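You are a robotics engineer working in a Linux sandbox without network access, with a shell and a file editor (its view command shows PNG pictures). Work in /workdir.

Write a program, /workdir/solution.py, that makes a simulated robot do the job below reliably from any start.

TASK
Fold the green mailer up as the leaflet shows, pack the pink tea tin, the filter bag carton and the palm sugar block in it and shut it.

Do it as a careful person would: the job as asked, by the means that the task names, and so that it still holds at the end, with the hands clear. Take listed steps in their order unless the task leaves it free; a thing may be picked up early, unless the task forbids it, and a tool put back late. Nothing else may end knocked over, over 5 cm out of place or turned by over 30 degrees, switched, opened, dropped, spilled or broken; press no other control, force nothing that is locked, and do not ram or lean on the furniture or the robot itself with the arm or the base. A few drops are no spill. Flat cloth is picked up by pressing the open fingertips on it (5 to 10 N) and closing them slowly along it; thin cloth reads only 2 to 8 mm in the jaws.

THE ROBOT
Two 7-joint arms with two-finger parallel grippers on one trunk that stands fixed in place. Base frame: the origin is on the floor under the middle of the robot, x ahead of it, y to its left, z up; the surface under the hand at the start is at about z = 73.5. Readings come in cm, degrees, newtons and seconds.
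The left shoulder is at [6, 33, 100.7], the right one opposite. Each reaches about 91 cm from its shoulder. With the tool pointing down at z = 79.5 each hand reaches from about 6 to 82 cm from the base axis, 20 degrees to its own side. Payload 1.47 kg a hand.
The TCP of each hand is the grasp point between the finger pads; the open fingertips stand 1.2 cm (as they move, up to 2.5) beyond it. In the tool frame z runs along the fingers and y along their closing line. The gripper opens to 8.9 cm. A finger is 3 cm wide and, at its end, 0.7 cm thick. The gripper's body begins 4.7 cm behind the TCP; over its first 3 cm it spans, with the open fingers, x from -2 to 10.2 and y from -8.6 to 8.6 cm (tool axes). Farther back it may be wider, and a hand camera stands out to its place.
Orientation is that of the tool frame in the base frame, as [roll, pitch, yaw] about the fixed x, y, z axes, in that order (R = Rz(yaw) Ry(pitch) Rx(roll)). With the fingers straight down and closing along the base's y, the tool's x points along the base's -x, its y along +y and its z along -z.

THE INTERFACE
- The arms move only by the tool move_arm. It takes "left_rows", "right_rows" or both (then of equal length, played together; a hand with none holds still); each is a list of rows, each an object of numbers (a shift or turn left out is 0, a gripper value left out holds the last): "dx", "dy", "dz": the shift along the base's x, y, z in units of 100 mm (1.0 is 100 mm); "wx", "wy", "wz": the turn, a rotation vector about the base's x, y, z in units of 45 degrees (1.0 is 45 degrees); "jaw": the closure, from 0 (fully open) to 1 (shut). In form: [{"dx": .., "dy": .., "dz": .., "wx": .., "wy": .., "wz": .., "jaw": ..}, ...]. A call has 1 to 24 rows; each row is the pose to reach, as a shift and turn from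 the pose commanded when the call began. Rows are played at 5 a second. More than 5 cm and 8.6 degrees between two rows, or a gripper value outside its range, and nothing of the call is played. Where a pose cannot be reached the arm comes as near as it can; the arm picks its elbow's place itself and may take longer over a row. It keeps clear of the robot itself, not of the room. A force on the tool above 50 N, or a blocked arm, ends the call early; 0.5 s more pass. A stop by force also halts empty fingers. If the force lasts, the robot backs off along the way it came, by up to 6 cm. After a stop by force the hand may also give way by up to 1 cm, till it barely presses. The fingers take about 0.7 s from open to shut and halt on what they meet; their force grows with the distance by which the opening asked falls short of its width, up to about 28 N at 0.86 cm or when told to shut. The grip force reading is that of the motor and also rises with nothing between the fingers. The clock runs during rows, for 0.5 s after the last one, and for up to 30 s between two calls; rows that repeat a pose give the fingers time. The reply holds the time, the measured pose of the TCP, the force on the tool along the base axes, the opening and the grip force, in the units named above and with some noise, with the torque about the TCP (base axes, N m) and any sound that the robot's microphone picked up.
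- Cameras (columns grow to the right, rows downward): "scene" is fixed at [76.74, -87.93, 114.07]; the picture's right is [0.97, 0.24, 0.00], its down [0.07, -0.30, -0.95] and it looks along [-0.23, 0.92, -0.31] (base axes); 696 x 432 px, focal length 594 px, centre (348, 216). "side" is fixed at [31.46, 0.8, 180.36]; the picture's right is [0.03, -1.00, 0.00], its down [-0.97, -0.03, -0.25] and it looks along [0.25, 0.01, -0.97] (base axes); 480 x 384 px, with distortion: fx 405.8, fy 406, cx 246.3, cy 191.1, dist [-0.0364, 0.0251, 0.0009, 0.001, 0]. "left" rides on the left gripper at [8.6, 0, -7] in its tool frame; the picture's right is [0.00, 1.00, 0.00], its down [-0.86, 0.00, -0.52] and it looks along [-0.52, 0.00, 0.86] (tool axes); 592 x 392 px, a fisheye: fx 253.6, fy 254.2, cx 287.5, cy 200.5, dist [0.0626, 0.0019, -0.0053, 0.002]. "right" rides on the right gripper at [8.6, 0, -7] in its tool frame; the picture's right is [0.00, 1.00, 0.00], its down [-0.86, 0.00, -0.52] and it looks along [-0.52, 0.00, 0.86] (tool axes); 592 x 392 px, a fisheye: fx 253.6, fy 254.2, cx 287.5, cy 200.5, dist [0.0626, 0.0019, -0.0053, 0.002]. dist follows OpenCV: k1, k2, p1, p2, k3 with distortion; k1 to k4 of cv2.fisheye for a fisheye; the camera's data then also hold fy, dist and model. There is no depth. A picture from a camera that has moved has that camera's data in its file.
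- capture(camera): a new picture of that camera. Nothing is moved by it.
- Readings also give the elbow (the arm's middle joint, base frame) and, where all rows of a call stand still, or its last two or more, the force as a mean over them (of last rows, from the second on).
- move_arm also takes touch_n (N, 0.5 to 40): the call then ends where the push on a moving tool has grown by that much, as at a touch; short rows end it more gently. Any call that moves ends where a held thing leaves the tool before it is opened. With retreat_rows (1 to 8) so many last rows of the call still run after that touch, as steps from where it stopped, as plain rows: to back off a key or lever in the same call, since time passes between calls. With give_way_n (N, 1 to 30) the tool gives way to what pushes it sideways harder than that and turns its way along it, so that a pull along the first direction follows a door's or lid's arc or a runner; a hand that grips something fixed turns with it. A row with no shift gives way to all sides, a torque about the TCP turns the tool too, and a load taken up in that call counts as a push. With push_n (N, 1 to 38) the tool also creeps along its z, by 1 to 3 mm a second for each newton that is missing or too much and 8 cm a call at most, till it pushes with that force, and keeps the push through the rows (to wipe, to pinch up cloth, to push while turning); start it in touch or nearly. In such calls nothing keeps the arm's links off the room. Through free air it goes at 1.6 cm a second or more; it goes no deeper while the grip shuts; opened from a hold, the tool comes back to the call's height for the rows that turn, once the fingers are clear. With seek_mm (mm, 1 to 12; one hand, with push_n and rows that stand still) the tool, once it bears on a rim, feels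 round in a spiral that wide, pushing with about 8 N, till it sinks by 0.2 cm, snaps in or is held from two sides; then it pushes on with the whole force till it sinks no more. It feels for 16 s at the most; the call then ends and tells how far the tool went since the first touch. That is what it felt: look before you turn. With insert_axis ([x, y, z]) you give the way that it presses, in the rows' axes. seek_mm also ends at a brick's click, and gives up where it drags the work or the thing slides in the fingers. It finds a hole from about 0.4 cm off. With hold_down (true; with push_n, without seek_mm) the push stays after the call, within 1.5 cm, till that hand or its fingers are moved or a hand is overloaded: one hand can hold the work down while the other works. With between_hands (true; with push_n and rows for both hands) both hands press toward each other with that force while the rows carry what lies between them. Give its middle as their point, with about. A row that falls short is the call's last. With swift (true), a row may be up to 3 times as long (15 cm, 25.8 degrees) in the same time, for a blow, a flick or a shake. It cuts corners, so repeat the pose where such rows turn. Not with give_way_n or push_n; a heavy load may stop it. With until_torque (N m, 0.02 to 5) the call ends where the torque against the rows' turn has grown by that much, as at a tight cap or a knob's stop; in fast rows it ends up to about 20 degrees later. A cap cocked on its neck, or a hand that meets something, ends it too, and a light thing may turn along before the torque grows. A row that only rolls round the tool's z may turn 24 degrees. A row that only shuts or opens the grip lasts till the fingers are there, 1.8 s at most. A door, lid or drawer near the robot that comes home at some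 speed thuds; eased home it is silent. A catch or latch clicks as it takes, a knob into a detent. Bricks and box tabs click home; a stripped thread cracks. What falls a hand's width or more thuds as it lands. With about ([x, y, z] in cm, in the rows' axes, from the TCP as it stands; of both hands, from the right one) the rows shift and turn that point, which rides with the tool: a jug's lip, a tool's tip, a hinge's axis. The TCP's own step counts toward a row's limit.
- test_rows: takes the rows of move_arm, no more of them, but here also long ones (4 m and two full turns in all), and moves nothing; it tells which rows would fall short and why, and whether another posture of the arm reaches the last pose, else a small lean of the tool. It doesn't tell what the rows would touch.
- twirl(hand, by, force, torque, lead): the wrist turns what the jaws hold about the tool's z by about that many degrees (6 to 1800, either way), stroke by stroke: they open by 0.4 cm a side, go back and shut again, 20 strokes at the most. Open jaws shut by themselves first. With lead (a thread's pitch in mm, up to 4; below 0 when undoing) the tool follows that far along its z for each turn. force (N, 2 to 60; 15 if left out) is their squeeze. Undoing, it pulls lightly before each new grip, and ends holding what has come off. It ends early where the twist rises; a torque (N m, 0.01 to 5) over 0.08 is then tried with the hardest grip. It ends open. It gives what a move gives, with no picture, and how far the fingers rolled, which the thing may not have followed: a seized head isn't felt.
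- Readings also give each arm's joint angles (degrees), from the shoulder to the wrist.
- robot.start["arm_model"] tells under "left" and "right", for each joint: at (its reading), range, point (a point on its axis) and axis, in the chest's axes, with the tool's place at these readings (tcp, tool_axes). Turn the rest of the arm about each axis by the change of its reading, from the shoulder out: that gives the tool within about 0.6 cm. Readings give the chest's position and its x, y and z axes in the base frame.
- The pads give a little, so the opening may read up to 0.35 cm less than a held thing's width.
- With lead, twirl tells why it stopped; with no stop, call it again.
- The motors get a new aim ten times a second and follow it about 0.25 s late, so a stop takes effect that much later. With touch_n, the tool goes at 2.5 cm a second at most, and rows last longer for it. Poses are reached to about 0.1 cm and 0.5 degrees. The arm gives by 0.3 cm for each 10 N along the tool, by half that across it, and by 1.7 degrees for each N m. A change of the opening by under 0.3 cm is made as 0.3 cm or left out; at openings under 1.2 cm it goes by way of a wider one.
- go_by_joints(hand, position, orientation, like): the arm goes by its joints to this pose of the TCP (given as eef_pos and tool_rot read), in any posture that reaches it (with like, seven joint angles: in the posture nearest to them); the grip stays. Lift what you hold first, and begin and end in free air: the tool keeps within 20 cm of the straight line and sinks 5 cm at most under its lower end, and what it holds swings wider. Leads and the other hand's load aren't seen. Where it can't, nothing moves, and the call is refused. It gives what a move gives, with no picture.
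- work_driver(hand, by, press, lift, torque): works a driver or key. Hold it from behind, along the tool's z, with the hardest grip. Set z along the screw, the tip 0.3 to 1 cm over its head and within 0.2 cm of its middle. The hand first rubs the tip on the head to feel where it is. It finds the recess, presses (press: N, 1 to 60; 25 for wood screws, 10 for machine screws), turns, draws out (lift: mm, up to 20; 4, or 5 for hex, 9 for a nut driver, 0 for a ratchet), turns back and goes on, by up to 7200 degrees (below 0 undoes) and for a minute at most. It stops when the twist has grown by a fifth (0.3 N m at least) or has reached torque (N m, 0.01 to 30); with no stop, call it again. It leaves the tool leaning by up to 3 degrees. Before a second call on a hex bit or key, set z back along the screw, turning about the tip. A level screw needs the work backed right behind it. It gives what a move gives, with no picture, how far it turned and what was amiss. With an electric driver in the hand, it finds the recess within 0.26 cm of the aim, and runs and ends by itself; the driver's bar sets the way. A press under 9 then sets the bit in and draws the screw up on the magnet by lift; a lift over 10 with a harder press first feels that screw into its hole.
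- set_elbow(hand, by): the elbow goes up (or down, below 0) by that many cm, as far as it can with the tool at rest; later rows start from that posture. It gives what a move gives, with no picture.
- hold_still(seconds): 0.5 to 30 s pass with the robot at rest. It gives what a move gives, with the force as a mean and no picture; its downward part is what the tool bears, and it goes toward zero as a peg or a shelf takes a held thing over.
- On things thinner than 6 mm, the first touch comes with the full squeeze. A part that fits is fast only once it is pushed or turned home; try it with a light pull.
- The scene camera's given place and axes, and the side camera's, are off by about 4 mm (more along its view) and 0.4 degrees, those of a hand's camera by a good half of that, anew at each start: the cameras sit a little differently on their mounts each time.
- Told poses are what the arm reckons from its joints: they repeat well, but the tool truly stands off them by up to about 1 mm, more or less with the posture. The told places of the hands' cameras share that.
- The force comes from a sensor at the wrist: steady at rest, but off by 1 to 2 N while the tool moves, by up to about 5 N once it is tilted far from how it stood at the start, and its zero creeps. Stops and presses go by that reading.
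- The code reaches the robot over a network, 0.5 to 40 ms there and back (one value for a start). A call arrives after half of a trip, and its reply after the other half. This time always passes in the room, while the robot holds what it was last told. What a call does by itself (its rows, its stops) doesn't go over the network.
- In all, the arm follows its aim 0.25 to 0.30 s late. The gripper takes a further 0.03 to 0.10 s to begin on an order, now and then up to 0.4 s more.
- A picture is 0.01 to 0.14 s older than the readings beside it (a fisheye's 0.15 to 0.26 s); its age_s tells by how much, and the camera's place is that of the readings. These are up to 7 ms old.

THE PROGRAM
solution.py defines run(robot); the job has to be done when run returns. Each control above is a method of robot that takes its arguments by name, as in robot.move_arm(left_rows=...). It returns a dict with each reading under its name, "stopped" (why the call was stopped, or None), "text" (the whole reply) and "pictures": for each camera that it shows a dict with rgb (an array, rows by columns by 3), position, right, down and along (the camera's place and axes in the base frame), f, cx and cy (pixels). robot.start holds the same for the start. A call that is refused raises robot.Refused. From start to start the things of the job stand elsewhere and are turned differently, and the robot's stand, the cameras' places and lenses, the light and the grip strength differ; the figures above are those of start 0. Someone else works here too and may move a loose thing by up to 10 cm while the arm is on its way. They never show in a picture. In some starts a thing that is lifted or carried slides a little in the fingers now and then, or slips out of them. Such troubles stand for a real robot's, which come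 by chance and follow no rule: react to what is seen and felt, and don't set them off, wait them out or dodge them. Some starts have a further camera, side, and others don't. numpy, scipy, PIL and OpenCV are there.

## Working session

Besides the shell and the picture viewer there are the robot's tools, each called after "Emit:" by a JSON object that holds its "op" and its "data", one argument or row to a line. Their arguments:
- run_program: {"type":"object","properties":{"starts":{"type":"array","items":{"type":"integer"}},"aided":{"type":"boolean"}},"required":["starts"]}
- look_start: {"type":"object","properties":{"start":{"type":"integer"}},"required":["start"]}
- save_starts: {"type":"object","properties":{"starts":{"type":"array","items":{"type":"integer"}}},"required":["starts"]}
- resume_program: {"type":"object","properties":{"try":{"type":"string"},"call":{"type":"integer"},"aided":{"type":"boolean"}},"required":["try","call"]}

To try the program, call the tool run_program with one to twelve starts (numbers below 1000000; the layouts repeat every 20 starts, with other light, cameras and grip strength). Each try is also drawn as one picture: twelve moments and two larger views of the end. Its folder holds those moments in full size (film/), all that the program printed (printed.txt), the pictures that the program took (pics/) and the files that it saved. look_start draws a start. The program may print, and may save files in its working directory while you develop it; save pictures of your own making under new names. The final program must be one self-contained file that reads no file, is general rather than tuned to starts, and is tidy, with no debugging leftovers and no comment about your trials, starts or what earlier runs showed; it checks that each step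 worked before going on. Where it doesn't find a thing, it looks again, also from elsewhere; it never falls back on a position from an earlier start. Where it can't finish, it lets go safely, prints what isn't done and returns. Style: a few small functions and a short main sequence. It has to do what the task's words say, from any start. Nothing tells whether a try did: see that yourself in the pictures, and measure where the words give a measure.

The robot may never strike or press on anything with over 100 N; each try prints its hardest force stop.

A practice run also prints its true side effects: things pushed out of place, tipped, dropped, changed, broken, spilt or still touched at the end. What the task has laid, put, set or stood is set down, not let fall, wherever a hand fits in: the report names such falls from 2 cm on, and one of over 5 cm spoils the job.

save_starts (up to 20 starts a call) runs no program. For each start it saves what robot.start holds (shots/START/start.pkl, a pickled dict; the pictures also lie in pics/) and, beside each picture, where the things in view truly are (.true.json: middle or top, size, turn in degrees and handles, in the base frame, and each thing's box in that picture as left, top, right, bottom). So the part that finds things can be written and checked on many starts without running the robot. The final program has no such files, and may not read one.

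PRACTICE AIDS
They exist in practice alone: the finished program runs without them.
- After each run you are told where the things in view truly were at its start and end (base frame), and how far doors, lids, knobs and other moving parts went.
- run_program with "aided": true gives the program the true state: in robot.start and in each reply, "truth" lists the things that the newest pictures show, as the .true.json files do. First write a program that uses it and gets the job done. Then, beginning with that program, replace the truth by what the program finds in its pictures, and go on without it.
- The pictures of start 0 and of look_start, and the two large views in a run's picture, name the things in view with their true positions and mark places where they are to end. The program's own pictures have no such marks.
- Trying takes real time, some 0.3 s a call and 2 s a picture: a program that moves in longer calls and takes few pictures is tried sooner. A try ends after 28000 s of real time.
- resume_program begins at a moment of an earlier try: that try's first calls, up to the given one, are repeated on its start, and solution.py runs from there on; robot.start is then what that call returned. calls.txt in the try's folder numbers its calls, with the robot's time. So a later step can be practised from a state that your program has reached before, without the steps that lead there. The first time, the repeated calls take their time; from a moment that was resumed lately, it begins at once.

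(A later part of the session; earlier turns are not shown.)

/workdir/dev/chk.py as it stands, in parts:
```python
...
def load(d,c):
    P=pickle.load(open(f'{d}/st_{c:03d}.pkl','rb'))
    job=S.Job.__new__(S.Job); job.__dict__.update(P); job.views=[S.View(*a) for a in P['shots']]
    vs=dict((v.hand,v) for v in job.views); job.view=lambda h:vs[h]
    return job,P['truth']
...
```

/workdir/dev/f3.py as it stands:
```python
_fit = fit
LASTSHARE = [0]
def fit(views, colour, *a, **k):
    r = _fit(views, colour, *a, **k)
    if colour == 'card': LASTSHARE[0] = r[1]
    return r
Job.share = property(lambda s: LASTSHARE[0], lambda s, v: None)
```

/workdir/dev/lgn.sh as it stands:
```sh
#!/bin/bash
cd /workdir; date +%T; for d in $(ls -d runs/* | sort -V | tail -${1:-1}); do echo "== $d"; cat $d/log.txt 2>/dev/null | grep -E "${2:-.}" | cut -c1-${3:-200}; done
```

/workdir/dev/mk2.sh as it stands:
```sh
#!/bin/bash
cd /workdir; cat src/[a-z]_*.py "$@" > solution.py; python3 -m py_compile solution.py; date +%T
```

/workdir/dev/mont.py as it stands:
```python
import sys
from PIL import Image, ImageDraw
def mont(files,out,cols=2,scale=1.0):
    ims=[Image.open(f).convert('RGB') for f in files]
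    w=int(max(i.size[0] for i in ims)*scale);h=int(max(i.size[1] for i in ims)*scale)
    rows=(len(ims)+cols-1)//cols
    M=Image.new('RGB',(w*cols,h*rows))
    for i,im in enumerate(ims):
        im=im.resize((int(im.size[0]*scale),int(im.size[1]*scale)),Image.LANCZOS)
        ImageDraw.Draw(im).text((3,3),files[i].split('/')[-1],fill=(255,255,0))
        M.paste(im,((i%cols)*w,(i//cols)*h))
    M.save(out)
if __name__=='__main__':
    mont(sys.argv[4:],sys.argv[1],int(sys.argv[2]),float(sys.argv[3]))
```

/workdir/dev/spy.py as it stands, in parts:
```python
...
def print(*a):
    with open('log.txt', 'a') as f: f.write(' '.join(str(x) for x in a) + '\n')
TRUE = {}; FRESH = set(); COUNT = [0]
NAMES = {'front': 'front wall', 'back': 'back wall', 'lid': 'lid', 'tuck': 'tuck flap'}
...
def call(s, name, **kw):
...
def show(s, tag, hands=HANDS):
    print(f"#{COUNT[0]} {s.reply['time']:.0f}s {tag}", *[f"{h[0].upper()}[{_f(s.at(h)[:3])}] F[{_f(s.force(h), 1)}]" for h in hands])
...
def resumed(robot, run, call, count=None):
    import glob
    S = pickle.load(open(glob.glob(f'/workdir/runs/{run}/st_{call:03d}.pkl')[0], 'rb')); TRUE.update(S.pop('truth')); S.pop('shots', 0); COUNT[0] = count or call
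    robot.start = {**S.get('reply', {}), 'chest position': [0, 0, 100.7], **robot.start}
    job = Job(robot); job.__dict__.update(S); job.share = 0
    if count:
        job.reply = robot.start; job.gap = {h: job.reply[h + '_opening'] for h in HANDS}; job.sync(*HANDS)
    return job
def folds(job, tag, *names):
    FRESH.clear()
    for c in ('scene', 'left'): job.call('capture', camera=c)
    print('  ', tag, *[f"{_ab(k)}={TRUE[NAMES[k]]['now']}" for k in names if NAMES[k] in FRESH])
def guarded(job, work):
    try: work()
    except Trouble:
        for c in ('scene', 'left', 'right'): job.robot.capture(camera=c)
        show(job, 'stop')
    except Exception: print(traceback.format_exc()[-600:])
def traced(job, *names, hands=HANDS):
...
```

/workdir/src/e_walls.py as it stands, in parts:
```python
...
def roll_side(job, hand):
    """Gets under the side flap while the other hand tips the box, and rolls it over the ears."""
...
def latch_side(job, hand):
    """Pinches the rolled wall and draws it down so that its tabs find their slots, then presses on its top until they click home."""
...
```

Emit:
{"op": "resume_program", "data": {
  "try": "094_start112",
  "call": 216,
  "aided": true
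}}

```text
start 112: the program ran to its end; ended at 386 s after 49 calls; force stops 0; side effects: mailer front is still touched; picture: runs/095_start112/film.png
truly, at the start (base frame, cm): green mailer middle [49.6, 13.2, 73.6], turned 67.0 degrees; pink tea tin middle [60.2, -12.9, 75.4], turned -179.0 degrees; green mailer inside top [49.2, 13.4, 73.8], turned 67.0 degrees; filter bag carton middle [59.7, -21.8, 75.3], turned 172.0 degrees; palm sugar block middle [59.2, -30.8, 75.3], turned 180.0 degrees; green mailer left back ear middle [36.8, 6.1, 73.6], turned to 0.0 degrees (shut 90.0, open 0.0); green mailer back wall middle [41.2, 16.8, 73.6], turned to -0.0 degrees (shut 90.0, open 0.0); green mailer left lid wing middle [28.8, 10.7, 73.6], turned to 0.0 degrees (shut 90.0, open 0.0); green mailer left outer wall middle [44.6, 1.7, 73.6], turned to -0.0 degrees (shut 90.0, open 0.0); green mailer left wall top middle [43.2, -1.5, 73.6], turned to 0.0 degrees (shut 90.0, open 0.0); green mailer lid middle [33.1, 20.3, 73.6], turned to -0.0 degrees (shut 90.0, open 0.0); green mailer left inner wall middle [41.9, -4.6, 73.6], turned to 0.0 degrees (shut 90.0, open 0.0); order board middle [59.7, -21.8, 73.9], turned 177.0 degrees; green mailer left front ear middle [53.1, -1.0, 73.6], turned to -0.0 degrees (shut 90.0, open 0.0); green mailer front wall middle [57.8, 9.6, 73.6], turned to 0.0 degrees (shut 90.0, open 0.0); green mailer tuck flap middle [25.3, 23.7, 73.6], turned to -0.0 degrees (shut 90.0, open 0.0)
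truly, at the end (base frame, cm): green mailer middle [47.7, 20.0, 73.7], turned -90.0 degrees; pink tea tin middle [60.2, -12.9, 75.4], turned -179.0 degrees; green mailer inside top [48.1, 20.0, 73.8], turned -90.0 degrees; filter bag carton middle [59.7, -21.8, 75.3], turned 172.0 degrees; palm sugar block middle [59.2, -30.8, 75.3], turned 180.0 degrees; green mailer front wall middle [41.8, 20.1, 76.8], turned to 89.9 degrees (shut 90.0, open 0.0); green mailer left wall top middle [47.7, 29.0, 80.0], turned to 89.3 degrees (shut 90.0, open 0.0); green mailer right front ear middle [40.7, 8.6, 76.7], turned to -20.9 degrees (shut 90.0, open 0.0); green mailer left front ear middle [44.5, 29.1, 76.7], turned to 89.5 degrees (shut 90.0, open 0.0); green mailer left inner wall middle [47.7, 28.7, 76.9], turned to 90.1 degrees (shut 90.0, open 0.0); green mailer left outer wall middle [47.7, 29.4, 76.8], turned to 89.6 degrees (shut 90.0, open 0.0); green mailer left lid wing middle [54.0, 30.5, 85.8], turned to 0.7 degrees (shut 90.0, open 0.0); green mailer right outer wall middle [47.6, 7.5, 73.7], turned to 0.7 degrees (shut 90.0, open 0.0); green mailer left back ear middle [51.1, 29.0, 76.8], turned to 89.5 degrees (shut 90.0, open 0.0); green mailer back wall middle [53.7, 20.0, 76.8], turned to 88.0 degrees (shut 90.0, open 0.0); green mailer lid middle [54.0, 20.0, 85.7], turned to -0.0 degrees (shut 90.0, open 0.0)
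truly, parts that move: green mailer left back ear turns from 90 (shut) to 0 (open) degrees: 0 at the start, -40.2 to 153.1 on the way, 89.5 at the end; green mailer back wall turns from 90 (shut) to 0 (open) degrees: -0 at the start, -0 to 151.4 on the way, 88 at the end; green mailer left lid wing turns from 90 (shut) to 0 (open) degrees: 0 at the start, 0 to 0.7 on the way, 0.7 at the end; green mailer left outer wall turns from 90 (shut) to 0 (open) degrees: -0 at the start, -0.7 to 90.4 on the way, 89.6 at the end; green mailer left wall top turns from 90 (shut) to 0 (open) degrees: 0 at the start, -0.6 to 91.2 on the way, 89.3 at the end; green mailer lid turns from 90 (shut) to 0 (open) degrees: -0 at the start, -0.3 to 11.4 on the way, -0 at the end; green mailer left inner wall turns from 90 (shut) to 0 (open) degrees: 0 at the start, 0 to 109.9 on the way, 90.1 at the end; green mailer left front ear turns from 90 (shut) to 0 (open) degrees: -0 at the start, -44.4 to 148.7 on the way, 89.5 at the end
```

```bash
cd /workdir && dev/lgn.sh 1 . 200
```

```text
22:20:30
== runs/095_start112
#220 346s L1364 L[-25.08,0.00,1.28] F[1,1,1] o0.0 R[4.29,-5.76,3.99] F[-1,0,2] o0.3 front=90.7 back=82.4 LFE=84.7 LO=0.1 LT=-0.3 LI=0.2
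#224 347s L867 L[-21.80,-0.03,1.34] F[-0,1,1] o0.0 R[4.34,-5.74,3.95] F[0,0,2] o0.3 front=90.8 back=82.4 LFE=84.7 LBE=88.1 LO=1.3 LT=0.3 LI=0.5
#228 348s L1364 L[-21.13,0.02,2.60] F[-0,1,1] o0.0 R[3.80,-5.73,3.27] F[1,0,0] o0.3 front=89.9 back=82.1 LFE=84.7 LBE=88.1 LO=14.5 LT=10.0 LI=9.2
#232 352s L452 L[-4.99,0.04,8.34] F[-1,2,4] o0.0 R[3.83,-5.69,3.27] F[2,1,-1] o0.3 front=89.8 back=82.1 LFE=90.0 LBE=90.1 LO=90.4 LT=63.2 LI=15.6
#236 355s L452 L[-8.09,0.03,6.98] F[2,3,4] o7.0 R[3.71,-5.78,3.25] F[-1,-0,-1] o0.3 front=90.0 back=83.1 LFE=89.7 LBE=89.8 LO=90.2 LT=77.3 LI=19.1
#240 358s L452 L[-7.54,0.00,1.78] F[3,2,2] o4.2 R[3.68,-5.76,3.25] F[-2,0,-1] o0.3 front=89.9 back=84.4 LFE=89.6 LBE=89.5 LO=89.8 LT=90.2 LI=57.4
#246 376s L1333 L[-8.86,-0.01,2.02] F[6,2,3] o1.0 R[3.63,-5.74,3.29] F[-4,1,-1] o0.3 front=89.9 back=84.5 LFE=89.6 LBE=89.6 LO=90.0 LT=70.1 LI=109.9
#249 376s L452 L[-8.86,-0.01,2.02] F[6,2,3] o1.0 R[3.63,-5.74,3.29] F[-4,1,-1] o0.3 front=89.9 back=84.5 LFE=89.6 LBE=89.6 LO=90.0 LT=70.1 LI=109.9
   ! 250 move_arm heard: click, click
#253 379s L452 L[-8.90,0.04,1.69] F[4,2,2] o1.0 R[3.57,-5.74,3.29] F[-2,-0,0] o0.3 front=89.8 back=86.8 LFE=89.5 LBE=89.5 LO=89.7 LT=80.7 LI=99.6
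#257 382s L452 L[-8.66,-0.07,7.67] F[1,2,1] o0.0 R[3.66,-5.74,3.27] F[0,0,-0] o0.3 front=89.9 back=88.0 LFE=89.5 LBE=89.5 LO=89.6 LT=80.7 LI=98.6
#261 384s L452 L[-8.65,-0.08,7.27] F[2,-0,6] o0.0 R[3.64,-5.75,3.28] F[-1,1,-1] o0.3 front=89.8 back=88.0 LFE=89.5 LBE=89.5 LO=89.5 LT=89.3 LI=90.1
#265 385s L452 L[-8.97,-3.01,9.95] F[1,2,1] o0.0 R[3.62,-5.74,3.27] F[1,-0,2] o0.3 front=89.9 back=88.0 LFE=89.5 LBE=89.5 LO=89.6 LT=89.3 LI=90.1
```

```bash
cd /workdir && cat > dev/t_look.py <<'EOF'
def run(robot):
    job = resumed(robot, '094_start112', 216, count=219)
    folds(job, 'now', *NAMES); job.call('capture', camera='right'); show(job, 'at'); print(job.reply['right_opening'], TRUE['green mailer'])
EOF
dev/mk2.sh dev/spy.py dev/f3.py dev/t_look.py
```

```text
22:20:43
```

Emit:
{"op": "resume_program", "data": {
  "try": "094_start112",
  "call": 219,
  "aided": true
}}

```text
start 112: the program ran to its end; ended at 349 s after 3 calls; force stops 0; side effects: mailer front is still touched; mailer left inner is still touched; picture: runs/096_start112/film.png
truly, at the start (base frame, cm): green mailer middle [49.6, 13.2, 73.6], turned 67.0 degrees; pink tea tin middle [60.2, -12.9, 75.4], turned -179.0 degrees; green mailer inside top [49.2, 13.4, 73.8], turned 67.0 degrees; filter bag carton middle [59.7, -21.8, 75.3], turned 172.0 degrees; palm sugar block middle [59.2, -30.8, 75.3], turned 180.0 degrees; green mailer left back ear middle [36.8, 6.1, 73.6], turned to 0.0 degrees (shut 90.0, open 0.0); green mailer back wall middle [41.2, 16.8, 73.6], turned to -0.0 degrees (shut 90.0, open 0.0); green mailer left lid wing middle [28.8, 10.7, 73.6], turned to 0.0 degrees (shut 90.0, open 0.0); green mailer left outer wall middle [44.6, 1.7,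 73.6], turned to -0.0 degrees (shut 90.0, open 0.0); green mailer left wall top middle [43.2, -1.5, 73.6], turned to 0.0 degrees (shut 90.0, open 0.0); green mailer lid middle [33.1, 20.3, 73.6], turned to -0.0 degrees (shut 90.0, open 0.0); green mailer left inner wall middle [41.9, -4.6, 73.6], turned to 0.0 degrees (shut 90.0, open 0.0); order board middle [59.7, -21.8, 73.9], turned 177.0 degrees; green mailer left front ear middle [53.1, -1.0, 73.6], turned to -0.0 degrees (shut 90.0, open 0.0); green mailer front wall middle [57.8, 9.6, 73.6], turned to 0.0 degrees (shut 90.0, open 0.0); green mailer tuck flap middle [25.3, 23.7, 73.6], turned to -0.0 degrees (shut 90.0, open 0.0)
truly, at the end (base frame, cm): green mailer middle [47.7, 20.1, 73.6], turned -91.0 degrees; pink tea tin middle [60.2, -12.9, 75.4], turned -179.0 degrees; green mailer inside top [48.1, 20.1, 73.8], turned -91.0 degrees; filter bag carton middle [59.7, -21.8, 75.3], turned 172.0 degrees; palm sugar block middle [59.2, -30.8, 75.3], turned 180.0 degrees; green mailer left inner wall middle [47.9, 38.8, 77.2], turned to 7.9 degrees (shut 90.0, open 0.0); green mailer front wall middle [41.8, 20.2, 76.8], turned to 90.0 degrees (shut 90.0, open 0.0); green mailer right front ear middle [40.7, 8.8, 76.7], turned to -20.8 degrees (shut 90.0, open 0.0); green mailer left wall top middle [47.9, 35.9, 75.5], turned to 8.7 degrees (shut 90.0, open 0.0); green mailer left outer wall middle [47.8, 32.5, 74.5], turned to 15.4 degrees (shut 90.0, open 0.0); green mailer right outer wall middle [47.5, 7.6, 73.7], turned to 0.8 degrees (shut 90.0, open 0.0); green mailer back wall middle [54.0, 20.1, 76.8], turned to 81.9 degrees (shut 90.0, open 0.0); green mailer left front ear middle [44.5, 29.4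, 76.7], turned to 84.7 degrees (shut 90.0, open 0.0); green mailer right wall top middle [47.5, 4.2, 73.7], turned to 0.2 degrees (shut 90.0, open 0.0); green mailer left back ear middle [51.5, 29.2, 77.0], turned to 88.1 degrees (shut 90.0, open 0.0); green mailer right back ear middle [54.6, 8.5, 76.5], turned to -15.7 degrees (shut 90.0, open 0.0)
truly, parts that move: green mailer left back ear turns from 90 (shut) to 0 (open) degrees: 0 at the start, 0 to 88.1 on the way, 88.1 at the end; green mailer back wall turns from 90 (shut) to 0 (open) degrees: -0 at the start, -0 to 84 on the way, 81.9 at the end; green mailer left lid wing turns from 90 (shut) to 0 (open) degrees: 0 at the start, 0 to 0 on the way, 0 at the end; green mailer left outer wall turns from 90 (shut) to 0 (open) degrees: -0 at the start, -0 to 15.4 on the way, 15.4 at the end; green mailer left wall top turns from 90 (shut) to 0 (open) degrees: 0 at the start, -0.3 to 8.7 on the way, 8.7 at the end; green mailer lid turns from 90 (shut) to 0 (open) degrees: -0 at the start, -0 to -0 on the way, -0 at the end; green mailer left inner wall turns from 90 (shut) to 0 (open) degrees: 0 at the start, 0 to 7.9 on the way, 7.9 at the end; green mailer left front ear turns from 90 (shut) to 0 (open) degrees: -0 at the start, -0 to 84.7 on the way, 84.7 at the end
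```

```bash
cd /workdir && dev/lgn.sh 1 . 300; d=$(ls -d runs/* | sort -V | tail -1); python3 - <<EOF
import sys,glob; sys.path.insert(0,'/workdir/dev')
from mont import mont
fs=[f for f in sorted(glob.glob('$d/pics/*.png')) if '/000' not in f][-3:]
mont(fs,'/tmp/m.png',3,0.9)
EOF
```

```text
22:21:31
== runs/096_start112
   now front=90.0 back=81.9 LFE=84.7 LBE=88.1 LO=15.4 LT=8.7 LI=7.9 RFE=-20.8 RBE=-15.7 RO=0.8 RT=0.2
#222 349s at L[-21.23,0.03,2.55] F[-0.2,1.1,1.1] R[3.82,-5.75,3.27] F[2.3,0.1,2.0]
0.29 {'name': 'green mailer', 'centre': [47.7, 20.1, 73.7], 'size': [18.6, 11.8, 0.3], 'yaw': -91.0, 'tilt': 0, 'foot_top_z': [73.5, 73.8]}
```

View /tmp/m.png

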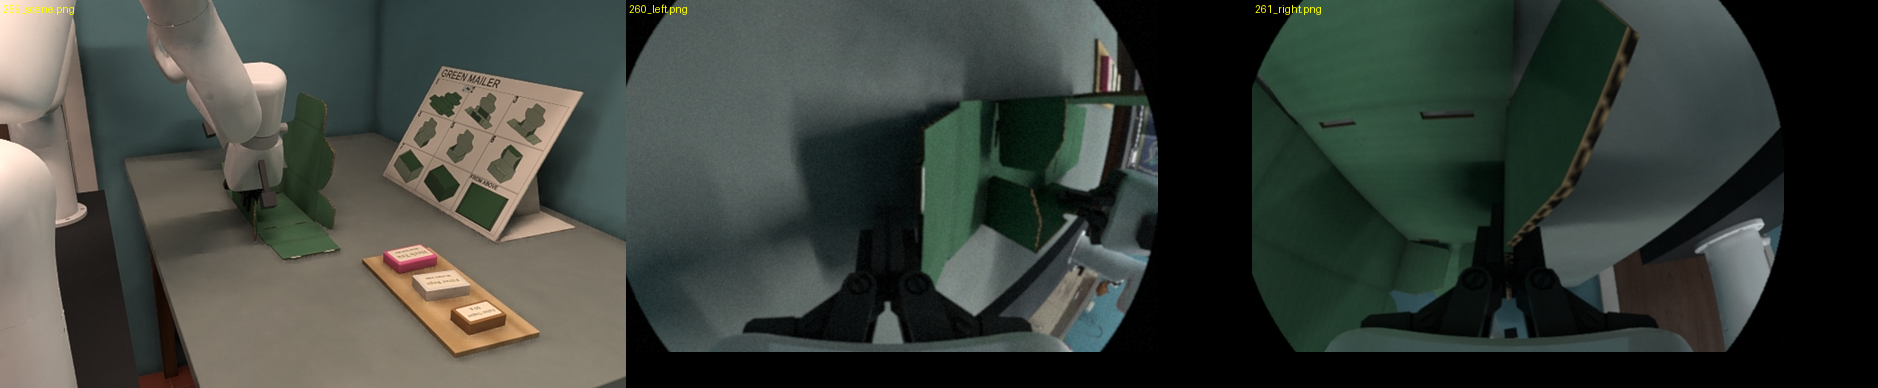

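```bash
cd /workdir && export OMP_NUM_THREADS=1 && cat > dev/pre_roll.py <<'EOF'
import sys,re,pickle
for d in sys.argv[1:]:
    L=open(d+'/log.txt').read(); o=d[-7:]
    for c,t in re.findall(r'#(\d+) (\d+)s (?:close_side|check_folds) .*?(?:\n)',L[L.index('step raise_back'):L.index('step close_side left')]):
        T=pickle.load(open(f'{d}/st_{int(c):03d}.pkl','rb'))['truth']
        o+=f" | #{c} {t}s "+' '.join(f"{T[n]['now']}" for n in ('back wall','front wall','left front ear','left back ear'))
    print(o, 'FAIL' if 'did not click' in L else '')
EOF
python3 dev/pre_roll.py runs/088_* runs/094_*; sed -n '/step raise_back/,/TROUBLE 248/p' runs/094_start114/log.txt | cut -c1-170
```

```text
start69 | #155 262s 85.2 89.2 86.6 88.8 
start80 | #151 257s 85.6 89.9 86.5 88.7 
start84 | #167 277s 85.6 89.9 85.6 88.5 
start86 | #125 210s 84.6 89.7 86.9 88.6 
start90 | #163 280s 87.3 89.9 86.7 90.5 
start91 | #178 300s 83.8 89.9 87.2 86.1 
start93 | #150 257s 88.7 90.1 86.3 88.5 
start94 | #111 188s 85.1 89.5 86.3 88.0 
start95 | #183 301s 85.5 90.0 87.1 88.7 
start96 | #123 201s 86.3 89.7 86.5 88.6 
start97 | #166 298s 86.7 90.0 87.3 88.6 
start98 | #139 235s 86.2 89.8 86.5 88.0 
tart112 | #216 342s 84.0 90.0 84.7 88.1 FAIL
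tart113 | #143 230s 87.7 89.8 84.9 89.2 
tart114 | #129 206s 84.8 89.5 87.5 88.5 | #165 259s 87.5 90.1 88.6 91.9 | #201 313s 83.3 89.9 90.8 93.0 FAIL
tart115 | #158 264s 85.5 90.0 85.6 89.2 | #194 319s 86.8 89.9 88.3 92.0 
tart116 | #132 212s 83.1 89.4 86.1 88.8 | #168 268s 82.6 89.6 89.7 91.0 FAIL
tart117 | #155 268s 85.0 89.9 87.7 87.4 
tart118 | #144 238s 84.6 90.2 86.1 87.8 
tart119 | #171 269s 85.9 89.8 87.6 89.1 
step raise_back  True #89
#93 144s overview [59.3,9.8,0.4] q0.97 err[0.12,0.05 0.4]
#97 148s confirm [59.4,10.0,1.0] q0.76 err[0.23,0.23 1.0]
#106 165s stand_by [48.1,15.4,-90.2] q0.92 err[-0.08,0.09 -0.2]
#109 168s confirm [48.0,15.3,-90.2] q0.83 err[-0.03,-0.03 -0.2] RBE=-22/-16.1
#112 170s steady [47.9,15.3,-90.9] q0.83 err[0.09,-0.14 -0.9] RBE=-22/-16.1
#115 172s take_sides [47.9,15.3,-90.9] q0.86 err[0.11,-0.13 -0.9] LFE=5/-19.2 LBE=-15/None RBE=-22/-16.1
#129 206s check_folds [47.8,15.3,-90.5] q0.86 err[-0.01,-0.22 -0.5] LFE=9/87.5 LBE=57/88.5 RBE=-24/-16.1
   TROUBLE 129 the left front ear panel is not folded < check_folds:711 check_flaps:717 close_side:906
close_side: the left front ear panel is not folded
#132 206s stop L[-20.04,-3.86,24.03] F[0.4,-0.3,-0.2] R[4.01,-5.71,3.40] F[-0.1,0.4,0.1]
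#138 214s overview [48.0,15.3,-90.2] q0.95 err[-0.01,0.04 -0.2] LFE=13/87.5 LBE=57/88.5
#142 218s stand_by [48.1,15.4,-90.6] q0.91 err[-0.10,0.09 -0.6] LFE=8/87.5 LBE=57/88.5
#145 220s confirm [48.2,15.3,-90.0] q0.64 err[0.05,0.17 0.0] LFE=9/87.5 LBE=57/88.5
#148 223s steady [48.0,15.3,-90.8] q0.82 err[0.00,-0.16 -0.8] LFE=9/87.5 LBE=57/88.5 RBE=-23/-16.0
#151 224s take_sides [48.0,15.2,-90.8] q0.87 err[0.11,-0.16 -0.8] LFE=90/87.5 LBE=39/88.5 RBE=-23/-16.0
#165 259s check_folds [48.0,15.1,-90.8] q0.87 err[0.15,-0.14 -0.8] LFE=6/88.6 LBE=93/91.9 RBE=-24/-16.0
   TROUBLE 165 the left front ear panel is not folded < check_folds:711 check_flaps:717 close_side:906
close_side: the left front ear panel is not folded
#168 259s stop L[-20.16,-3.95,24.04] F[0.1,0.1,0.1] R[4.12,-5.74,3.34] F[-0.3,0.4,3.7]
#174 267s overview [48.0,15.2,-90.6] q0.92 err[0.11,-0.11 -0.6] LFE=8/88.6
#178 272s stand_by [48.3,15.2,-90.2] q0.81 err[0.14,0.17 -0.2] LFE=3/88.6
#181 275s confirm [48.1,15.2,-90.4] q0.71 err[0.08,0.02 -0.4] LFE=3/88.6 RBE=-22/-16.0
#184 277s steady [47.9,15.3,-90.9] q0.80 err[0.15,-0.15 -0.9] LFE=4/88.6
#187 278s take_sides [47.9,15.2,-90.9] q0.87 err[0.16,-0.18 -0.9] LFE=90/88.6 LBE=48/91.9 RBE=-22/-16.0
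#201 313s check_folds [47.8,15.4,-90.2] q0.85 err[-0.05,-0.33 -0.2] LFE=79/90.8 LBE=39/93.0 RBE=-23/-16.0
   TROUBLE 213 the tabs of the left wall did not click home < latch_side:885 close_side:908
close_side: the tabs of the left wall did not click home
#216 355s stop L[-9.02,-3.24,9.85] F[0.0,-0.3,0.3] R[4.16,-5.64,3.12] F[0.3,0.1,0.4]
#222 364s overview [48.2,16.5,-90.8] q0.77 err[-1.27,-0.02 0.2] LBE=83/89.3 LO=90/51.4 LT=70/43.3 LI=109/64.9
#226 368s stand_by [48.5,15.7,-91.6] q0.77 err[-0.47,0.24 -0.6] LFE=85/90.0 LO=90/51.4 LT=70/43.3 LI=109/64.9
#229 371s confirm [48.8,16.8,-92.7] q0.63 err[-1.61,0.54 -1.7] back=88/82.4 LFE=82/90.0 LI=109/64.9 RFE=-13/-19.0
#232 373s steady [48.7,16.8,-93.7] q0.57 err[-1.75,-0.07 -0.7] LFE=85/90.0 LBE=83/89.3 LO=90/51.2 LI=109/64.9
#235 374s take_sides [48.7,16.1,-94.3] q0.62 err[-1.14,0.04 -1.3] LFE=87/90.0 LBE=81/89.3 LO=90/51.2 LI=109/64.9 RFE=-12/-19.0 RBE=-21/-15.8
   TROUBLE 248 the tabs of the left wall did not click home < latch_side:885 close_side:908
```

```bash
cd /workdir && cat > dev/t_r112.py <<'EOF'
def run(robot):
    job = resumed(robot, '094_start114', 201)
    job.folds.update({'left front ear': 85, 'left back ear': 85})
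    traced(job, 'front', 'back', 'left front ear', 'left back ear', 'left outer', 'left top', 'left inner')
    guarded(job, lambda: (roll_side(job, 'left'), latch_side(job, 'left')))
EOF
dev/mk2.sh dev/spy.py dev/f3.py dev/t_r112.py
```

```text
22:23:28
```

Emit:
{"op": "resume_program", "data": {
  "try": "094_start114",
  "call": 201,
  "aided": true
}}

```text
start 114: the program ran to its end; ended at 349 s after 48 calls; force stops 0; side effects: mailer front is still touched; picture: runs/097_start114/film.png
truly, at the start (base frame, cm): green mailer middle [56.7, 8.7, 73.6], turned -4.0 degrees; pink tea tin middle [52.9, -27.1, 75.4], turned -98.0 degrees; green mailer inside top [56.8, 9.1, 73.8], turned -4.0 degrees; filter bag carton middle [61.7, -28.9, 75.3], turned -107.0 degrees; palm sugar block middle [70.5, -30.8, 75.3], turned -99.0 degrees; green mailer left inner wall middle [37.4, 10.2, 73.6], turned to -0.0 degrees (shut 90.0, open 0.0); green mailer left wall top middle [40.8, 9.9, 73.6], turned to -0.0 degrees (shut 90.0, open 0.0); green mailer left outer wall middle [44.3, 9.7, 73.6], turned to -0.0 degrees (shut 90.0, open 0.0); green mailer left front ear middle [44.5, 0.7, 73.6], turned to -0.0 degrees (shut 90.0, open 0.0); order board middle [61.7, -28.9, 73.9], turned -102.0 degrees; green mailer left back ear middle [45.8, 18.5, 73.6], turned to 0.0 degrees (shut 90.0, open 0.0); green mailer front wall middle [56.0, -0.3, 73.6], turned to 0.0 degrees (shut 90.0, open 0.0); green mailer back wall middle [57.4, 17.7, 73.6], turned to -0.0 degrees (shut 90.0, open 0.0); green mailer left lid wing middle [47.6, 27.5, 73.6], turned to 0.0 degrees (shut 90.0, open 0.0); green mailer lid middle [58.1, 26.6, 73.6], turned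 to -0.0 degrees (shut 90.0, open 0.0); green mailer right front ear middle [67.6, -1.1, 73.6], turned to -0.0 degrees (shut 90.0, open 0.0)
truly, at the end (base frame, cm): green mailer middle [48.4, 15.2, 73.7], turned -91.0 degrees; pink tea tin middle [52.9, -27.1, 75.4], turned -98.0 degrees; green mailer inside top [48.8, 15.1, 73.8], turned -91.0 degrees; filter bag carton middle [61.7, -28.9, 75.3], turned -107.0 degrees; palm sugar block middle [70.5, -30.8, 75.3], turned -99.0 degrees; green mailer front wall middle [42.4, 15.3, 76.8], turned to 89.0 degrees (shut 90.0, open 0.0); green mailer right front ear middle [41.3, 3.8, 76.7], turned to -19.2 degrees (shut 90.0, open 0.0); green mailer left inner wall middle [48.6, 25.5, 80.4], turned to 64.0 degrees (shut 90.0, open 0.0); green mailer left front ear middle [45.2, 24.2, 76.7], turned to 89.7 degrees (shut 90.0, open 0.0); green mailer left wall top middle [48.7, 28.4, 78.9], turned to 42.6 degrees (shut 90.0, open 0.0); green mailer right outer wall middle [48.1, 2.7, 73.7], turned to 0.5 degrees (shut 90.0, open 0.0); green mailer left outer wall middle [48.6, 26.5, 76.1], turned to 51.3 degrees (shut 90.0, open 0.0); green mailer left back ear middle [52.3, 24.1, 77.0], turned to 89.8 degrees (shut 90.0, open 0.0); green mailer left lid wing middle [56.1, 25.5, 85.7], turned to 1.2 degrees (shut 90.0, open 0.0); green mailer right wall top middle [48.0, -0.8, 73.7], turned to 0.5 degrees (shut 90.0, open 0.0); green mailer back wall middle [54.7, 15.0, 76.8], turned to 82.3 degrees (shut 90.0, open 0.0)
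truly, parts that move: green mailer left inner wall turns from 90 (shut) to 0 (open) degrees: -0 at the start, -0 to 110.4 on the way, 64 at the end; green mailer left wall top turns from 90 (shut) to 0 (open) degrees: -0 at the start, -0.6 to 80.8 on the way, 42.6 at the end; green mailer left outer wall turns from 90 (shut) to 0 (open) degrees: -0 at the start, -0.3 to 90.4 on the way, 51.3 at the end; green mailer left front ear turns from 90 (shut) to 0 (open) degrees: -0 at the start, -41.6 to 152.8 on the way, 89.7 at the end; green mailer left back ear turns from 90 (shut) to 0 (open) degrees: 0 at the start, -40.3 to 155.6 on the way, 89.8 at the end; green mailer front wall turns from 90 (shut) to 0 (open) degrees: 0 at the start, 0 to 150.3 on the way, 89 at the end; green mailer back wall turns from 90 (shut) to 0 (open) degrees: -0 at the start, -0 to 151.5 on the way, 82.3 at the end; green mailer left lid wing turns from 90 (shut) to 0 (open) degrees: 0 at the start, 0 to 1.3 on the way, 1.2 at the end
```

```bash
cd /workdir && dev/lgn.sh 1 . 200
```

```text
22:29:22
== runs/097_start114
#205 317s L1364 L[-24.93,-0.05,1.34] F[1,-0,-0] o0.0 R[4.49,-5.74,3.84] F[-0,0,1] o0.3 front=90.5 back=82.3 LFE=90.8 LO=0.1 LT=-0.3 LI=0.3
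#209 318s L867 L[-21.70,-0.03,1.37] F[-1,-0,-0] o0.0 R[4.59,-5.67,3.81] F[1,0,2] o0.3 front=90.6 back=82.3 LFE=90.8 LBE=93.0 LO=1.6 LT=0.4 LI=0.7
#213 319s L1364 L[-21.03,-0.02,2.60] F[-1,0,-1] o0.0 R[4.13,-5.66,3.17] F[1,0,0] o0.3 front=89.5 back=82.2 LFE=90.8 LBE=93.0 LO=15.6 LT=9.1 LI=8.2
#217 323s L452 L[-4.83,-0.05,8.34] F[-1,-1,2] o0.0 R[4.09,-5.65,3.15] F[1,1,-0] o0.3 front=89.4 back=81.6 LFE=91.4 LBE=93.0 LO=90.4 LT=68.1 LI=10.7
#221 326s L452 L[-7.93,0.01,7.06] F[1,-1,3] o7.0 R[4.12,-5.66,3.14] F[1,-0,2] o0.3 front=89.5 back=81.6 LFE=90.8 LBE=92.4 LO=85.3 LT=80.8 LI=18.5
#225 329s L452 L[-7.39,0.00,1.87] F[0,0,0] o4.3 R[4.10,-5.69,3.15] F[0,-0,0] o0.3 front=89.6 back=82.4 LFE=90.8 LBE=89.2 LO=88.3 LT=78.2 LI=68.4
#230 340s L452 L[-8.92,0.01,1.99] F[-2,1,0] o0.9 R[4.16,-5.67,3.14] F[2,-0,0] o0.3 front=89.9 back=82.8 LFE=89.6 LBE=89.6 LO=90.0 LT=69.6 LI=110.4
#234 343s L452 L[-8.93,0.07,1.91] F[-1,-1,1] o0.9 R[4.16,-5.69,3.19] F[1,-0,0] o0.3 front=89.3 back=82.9 LFE=89.6 LBE=89.6 LO=90.0 LT=70.8 LI=109.3
#238 346s L452 L[-8.58,-0.03,7.74] F[-0,0,0] o0.0 R[4.16,-5.67,3.16] F[-0,0,0] o0.3 front=89.4 LFE=89.6 LBE=89.5 LO=89.9 LT=70.4 LI=108.6
#242 348s L452 L[-8.50,0.30,7.53] F[-1,-3,6] o0.0 R[4.23,-5.43,3.14] F[1,1,-0] o0.3 front=89.0 back=82.9 LFE=89.7 LBE=89.8 LO=90.1 LT=62.6 LI=64.0
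#246 349s L452 L[-9.06,-3.04,9.86] F[-0,-0,-0] o0.0 R[4.19,-5.47,3.14] F[0,1,-0] o0.3 front=89.0 back=82.3 LFE=89.7 LBE=89.8 LO=51.3 LT=42.6 LI=64.0
   TROUBLE 246 the tabs of the left wall did not click home < latch_side:885 <lambda>:1364 guarded:1325
#246 349s stop L[-9.06,-3.04,9.86] F[-0.1,-0.0,-0.1] R[4.19,-5.47,3.14] F[0.2,0.5,-0.1]
```

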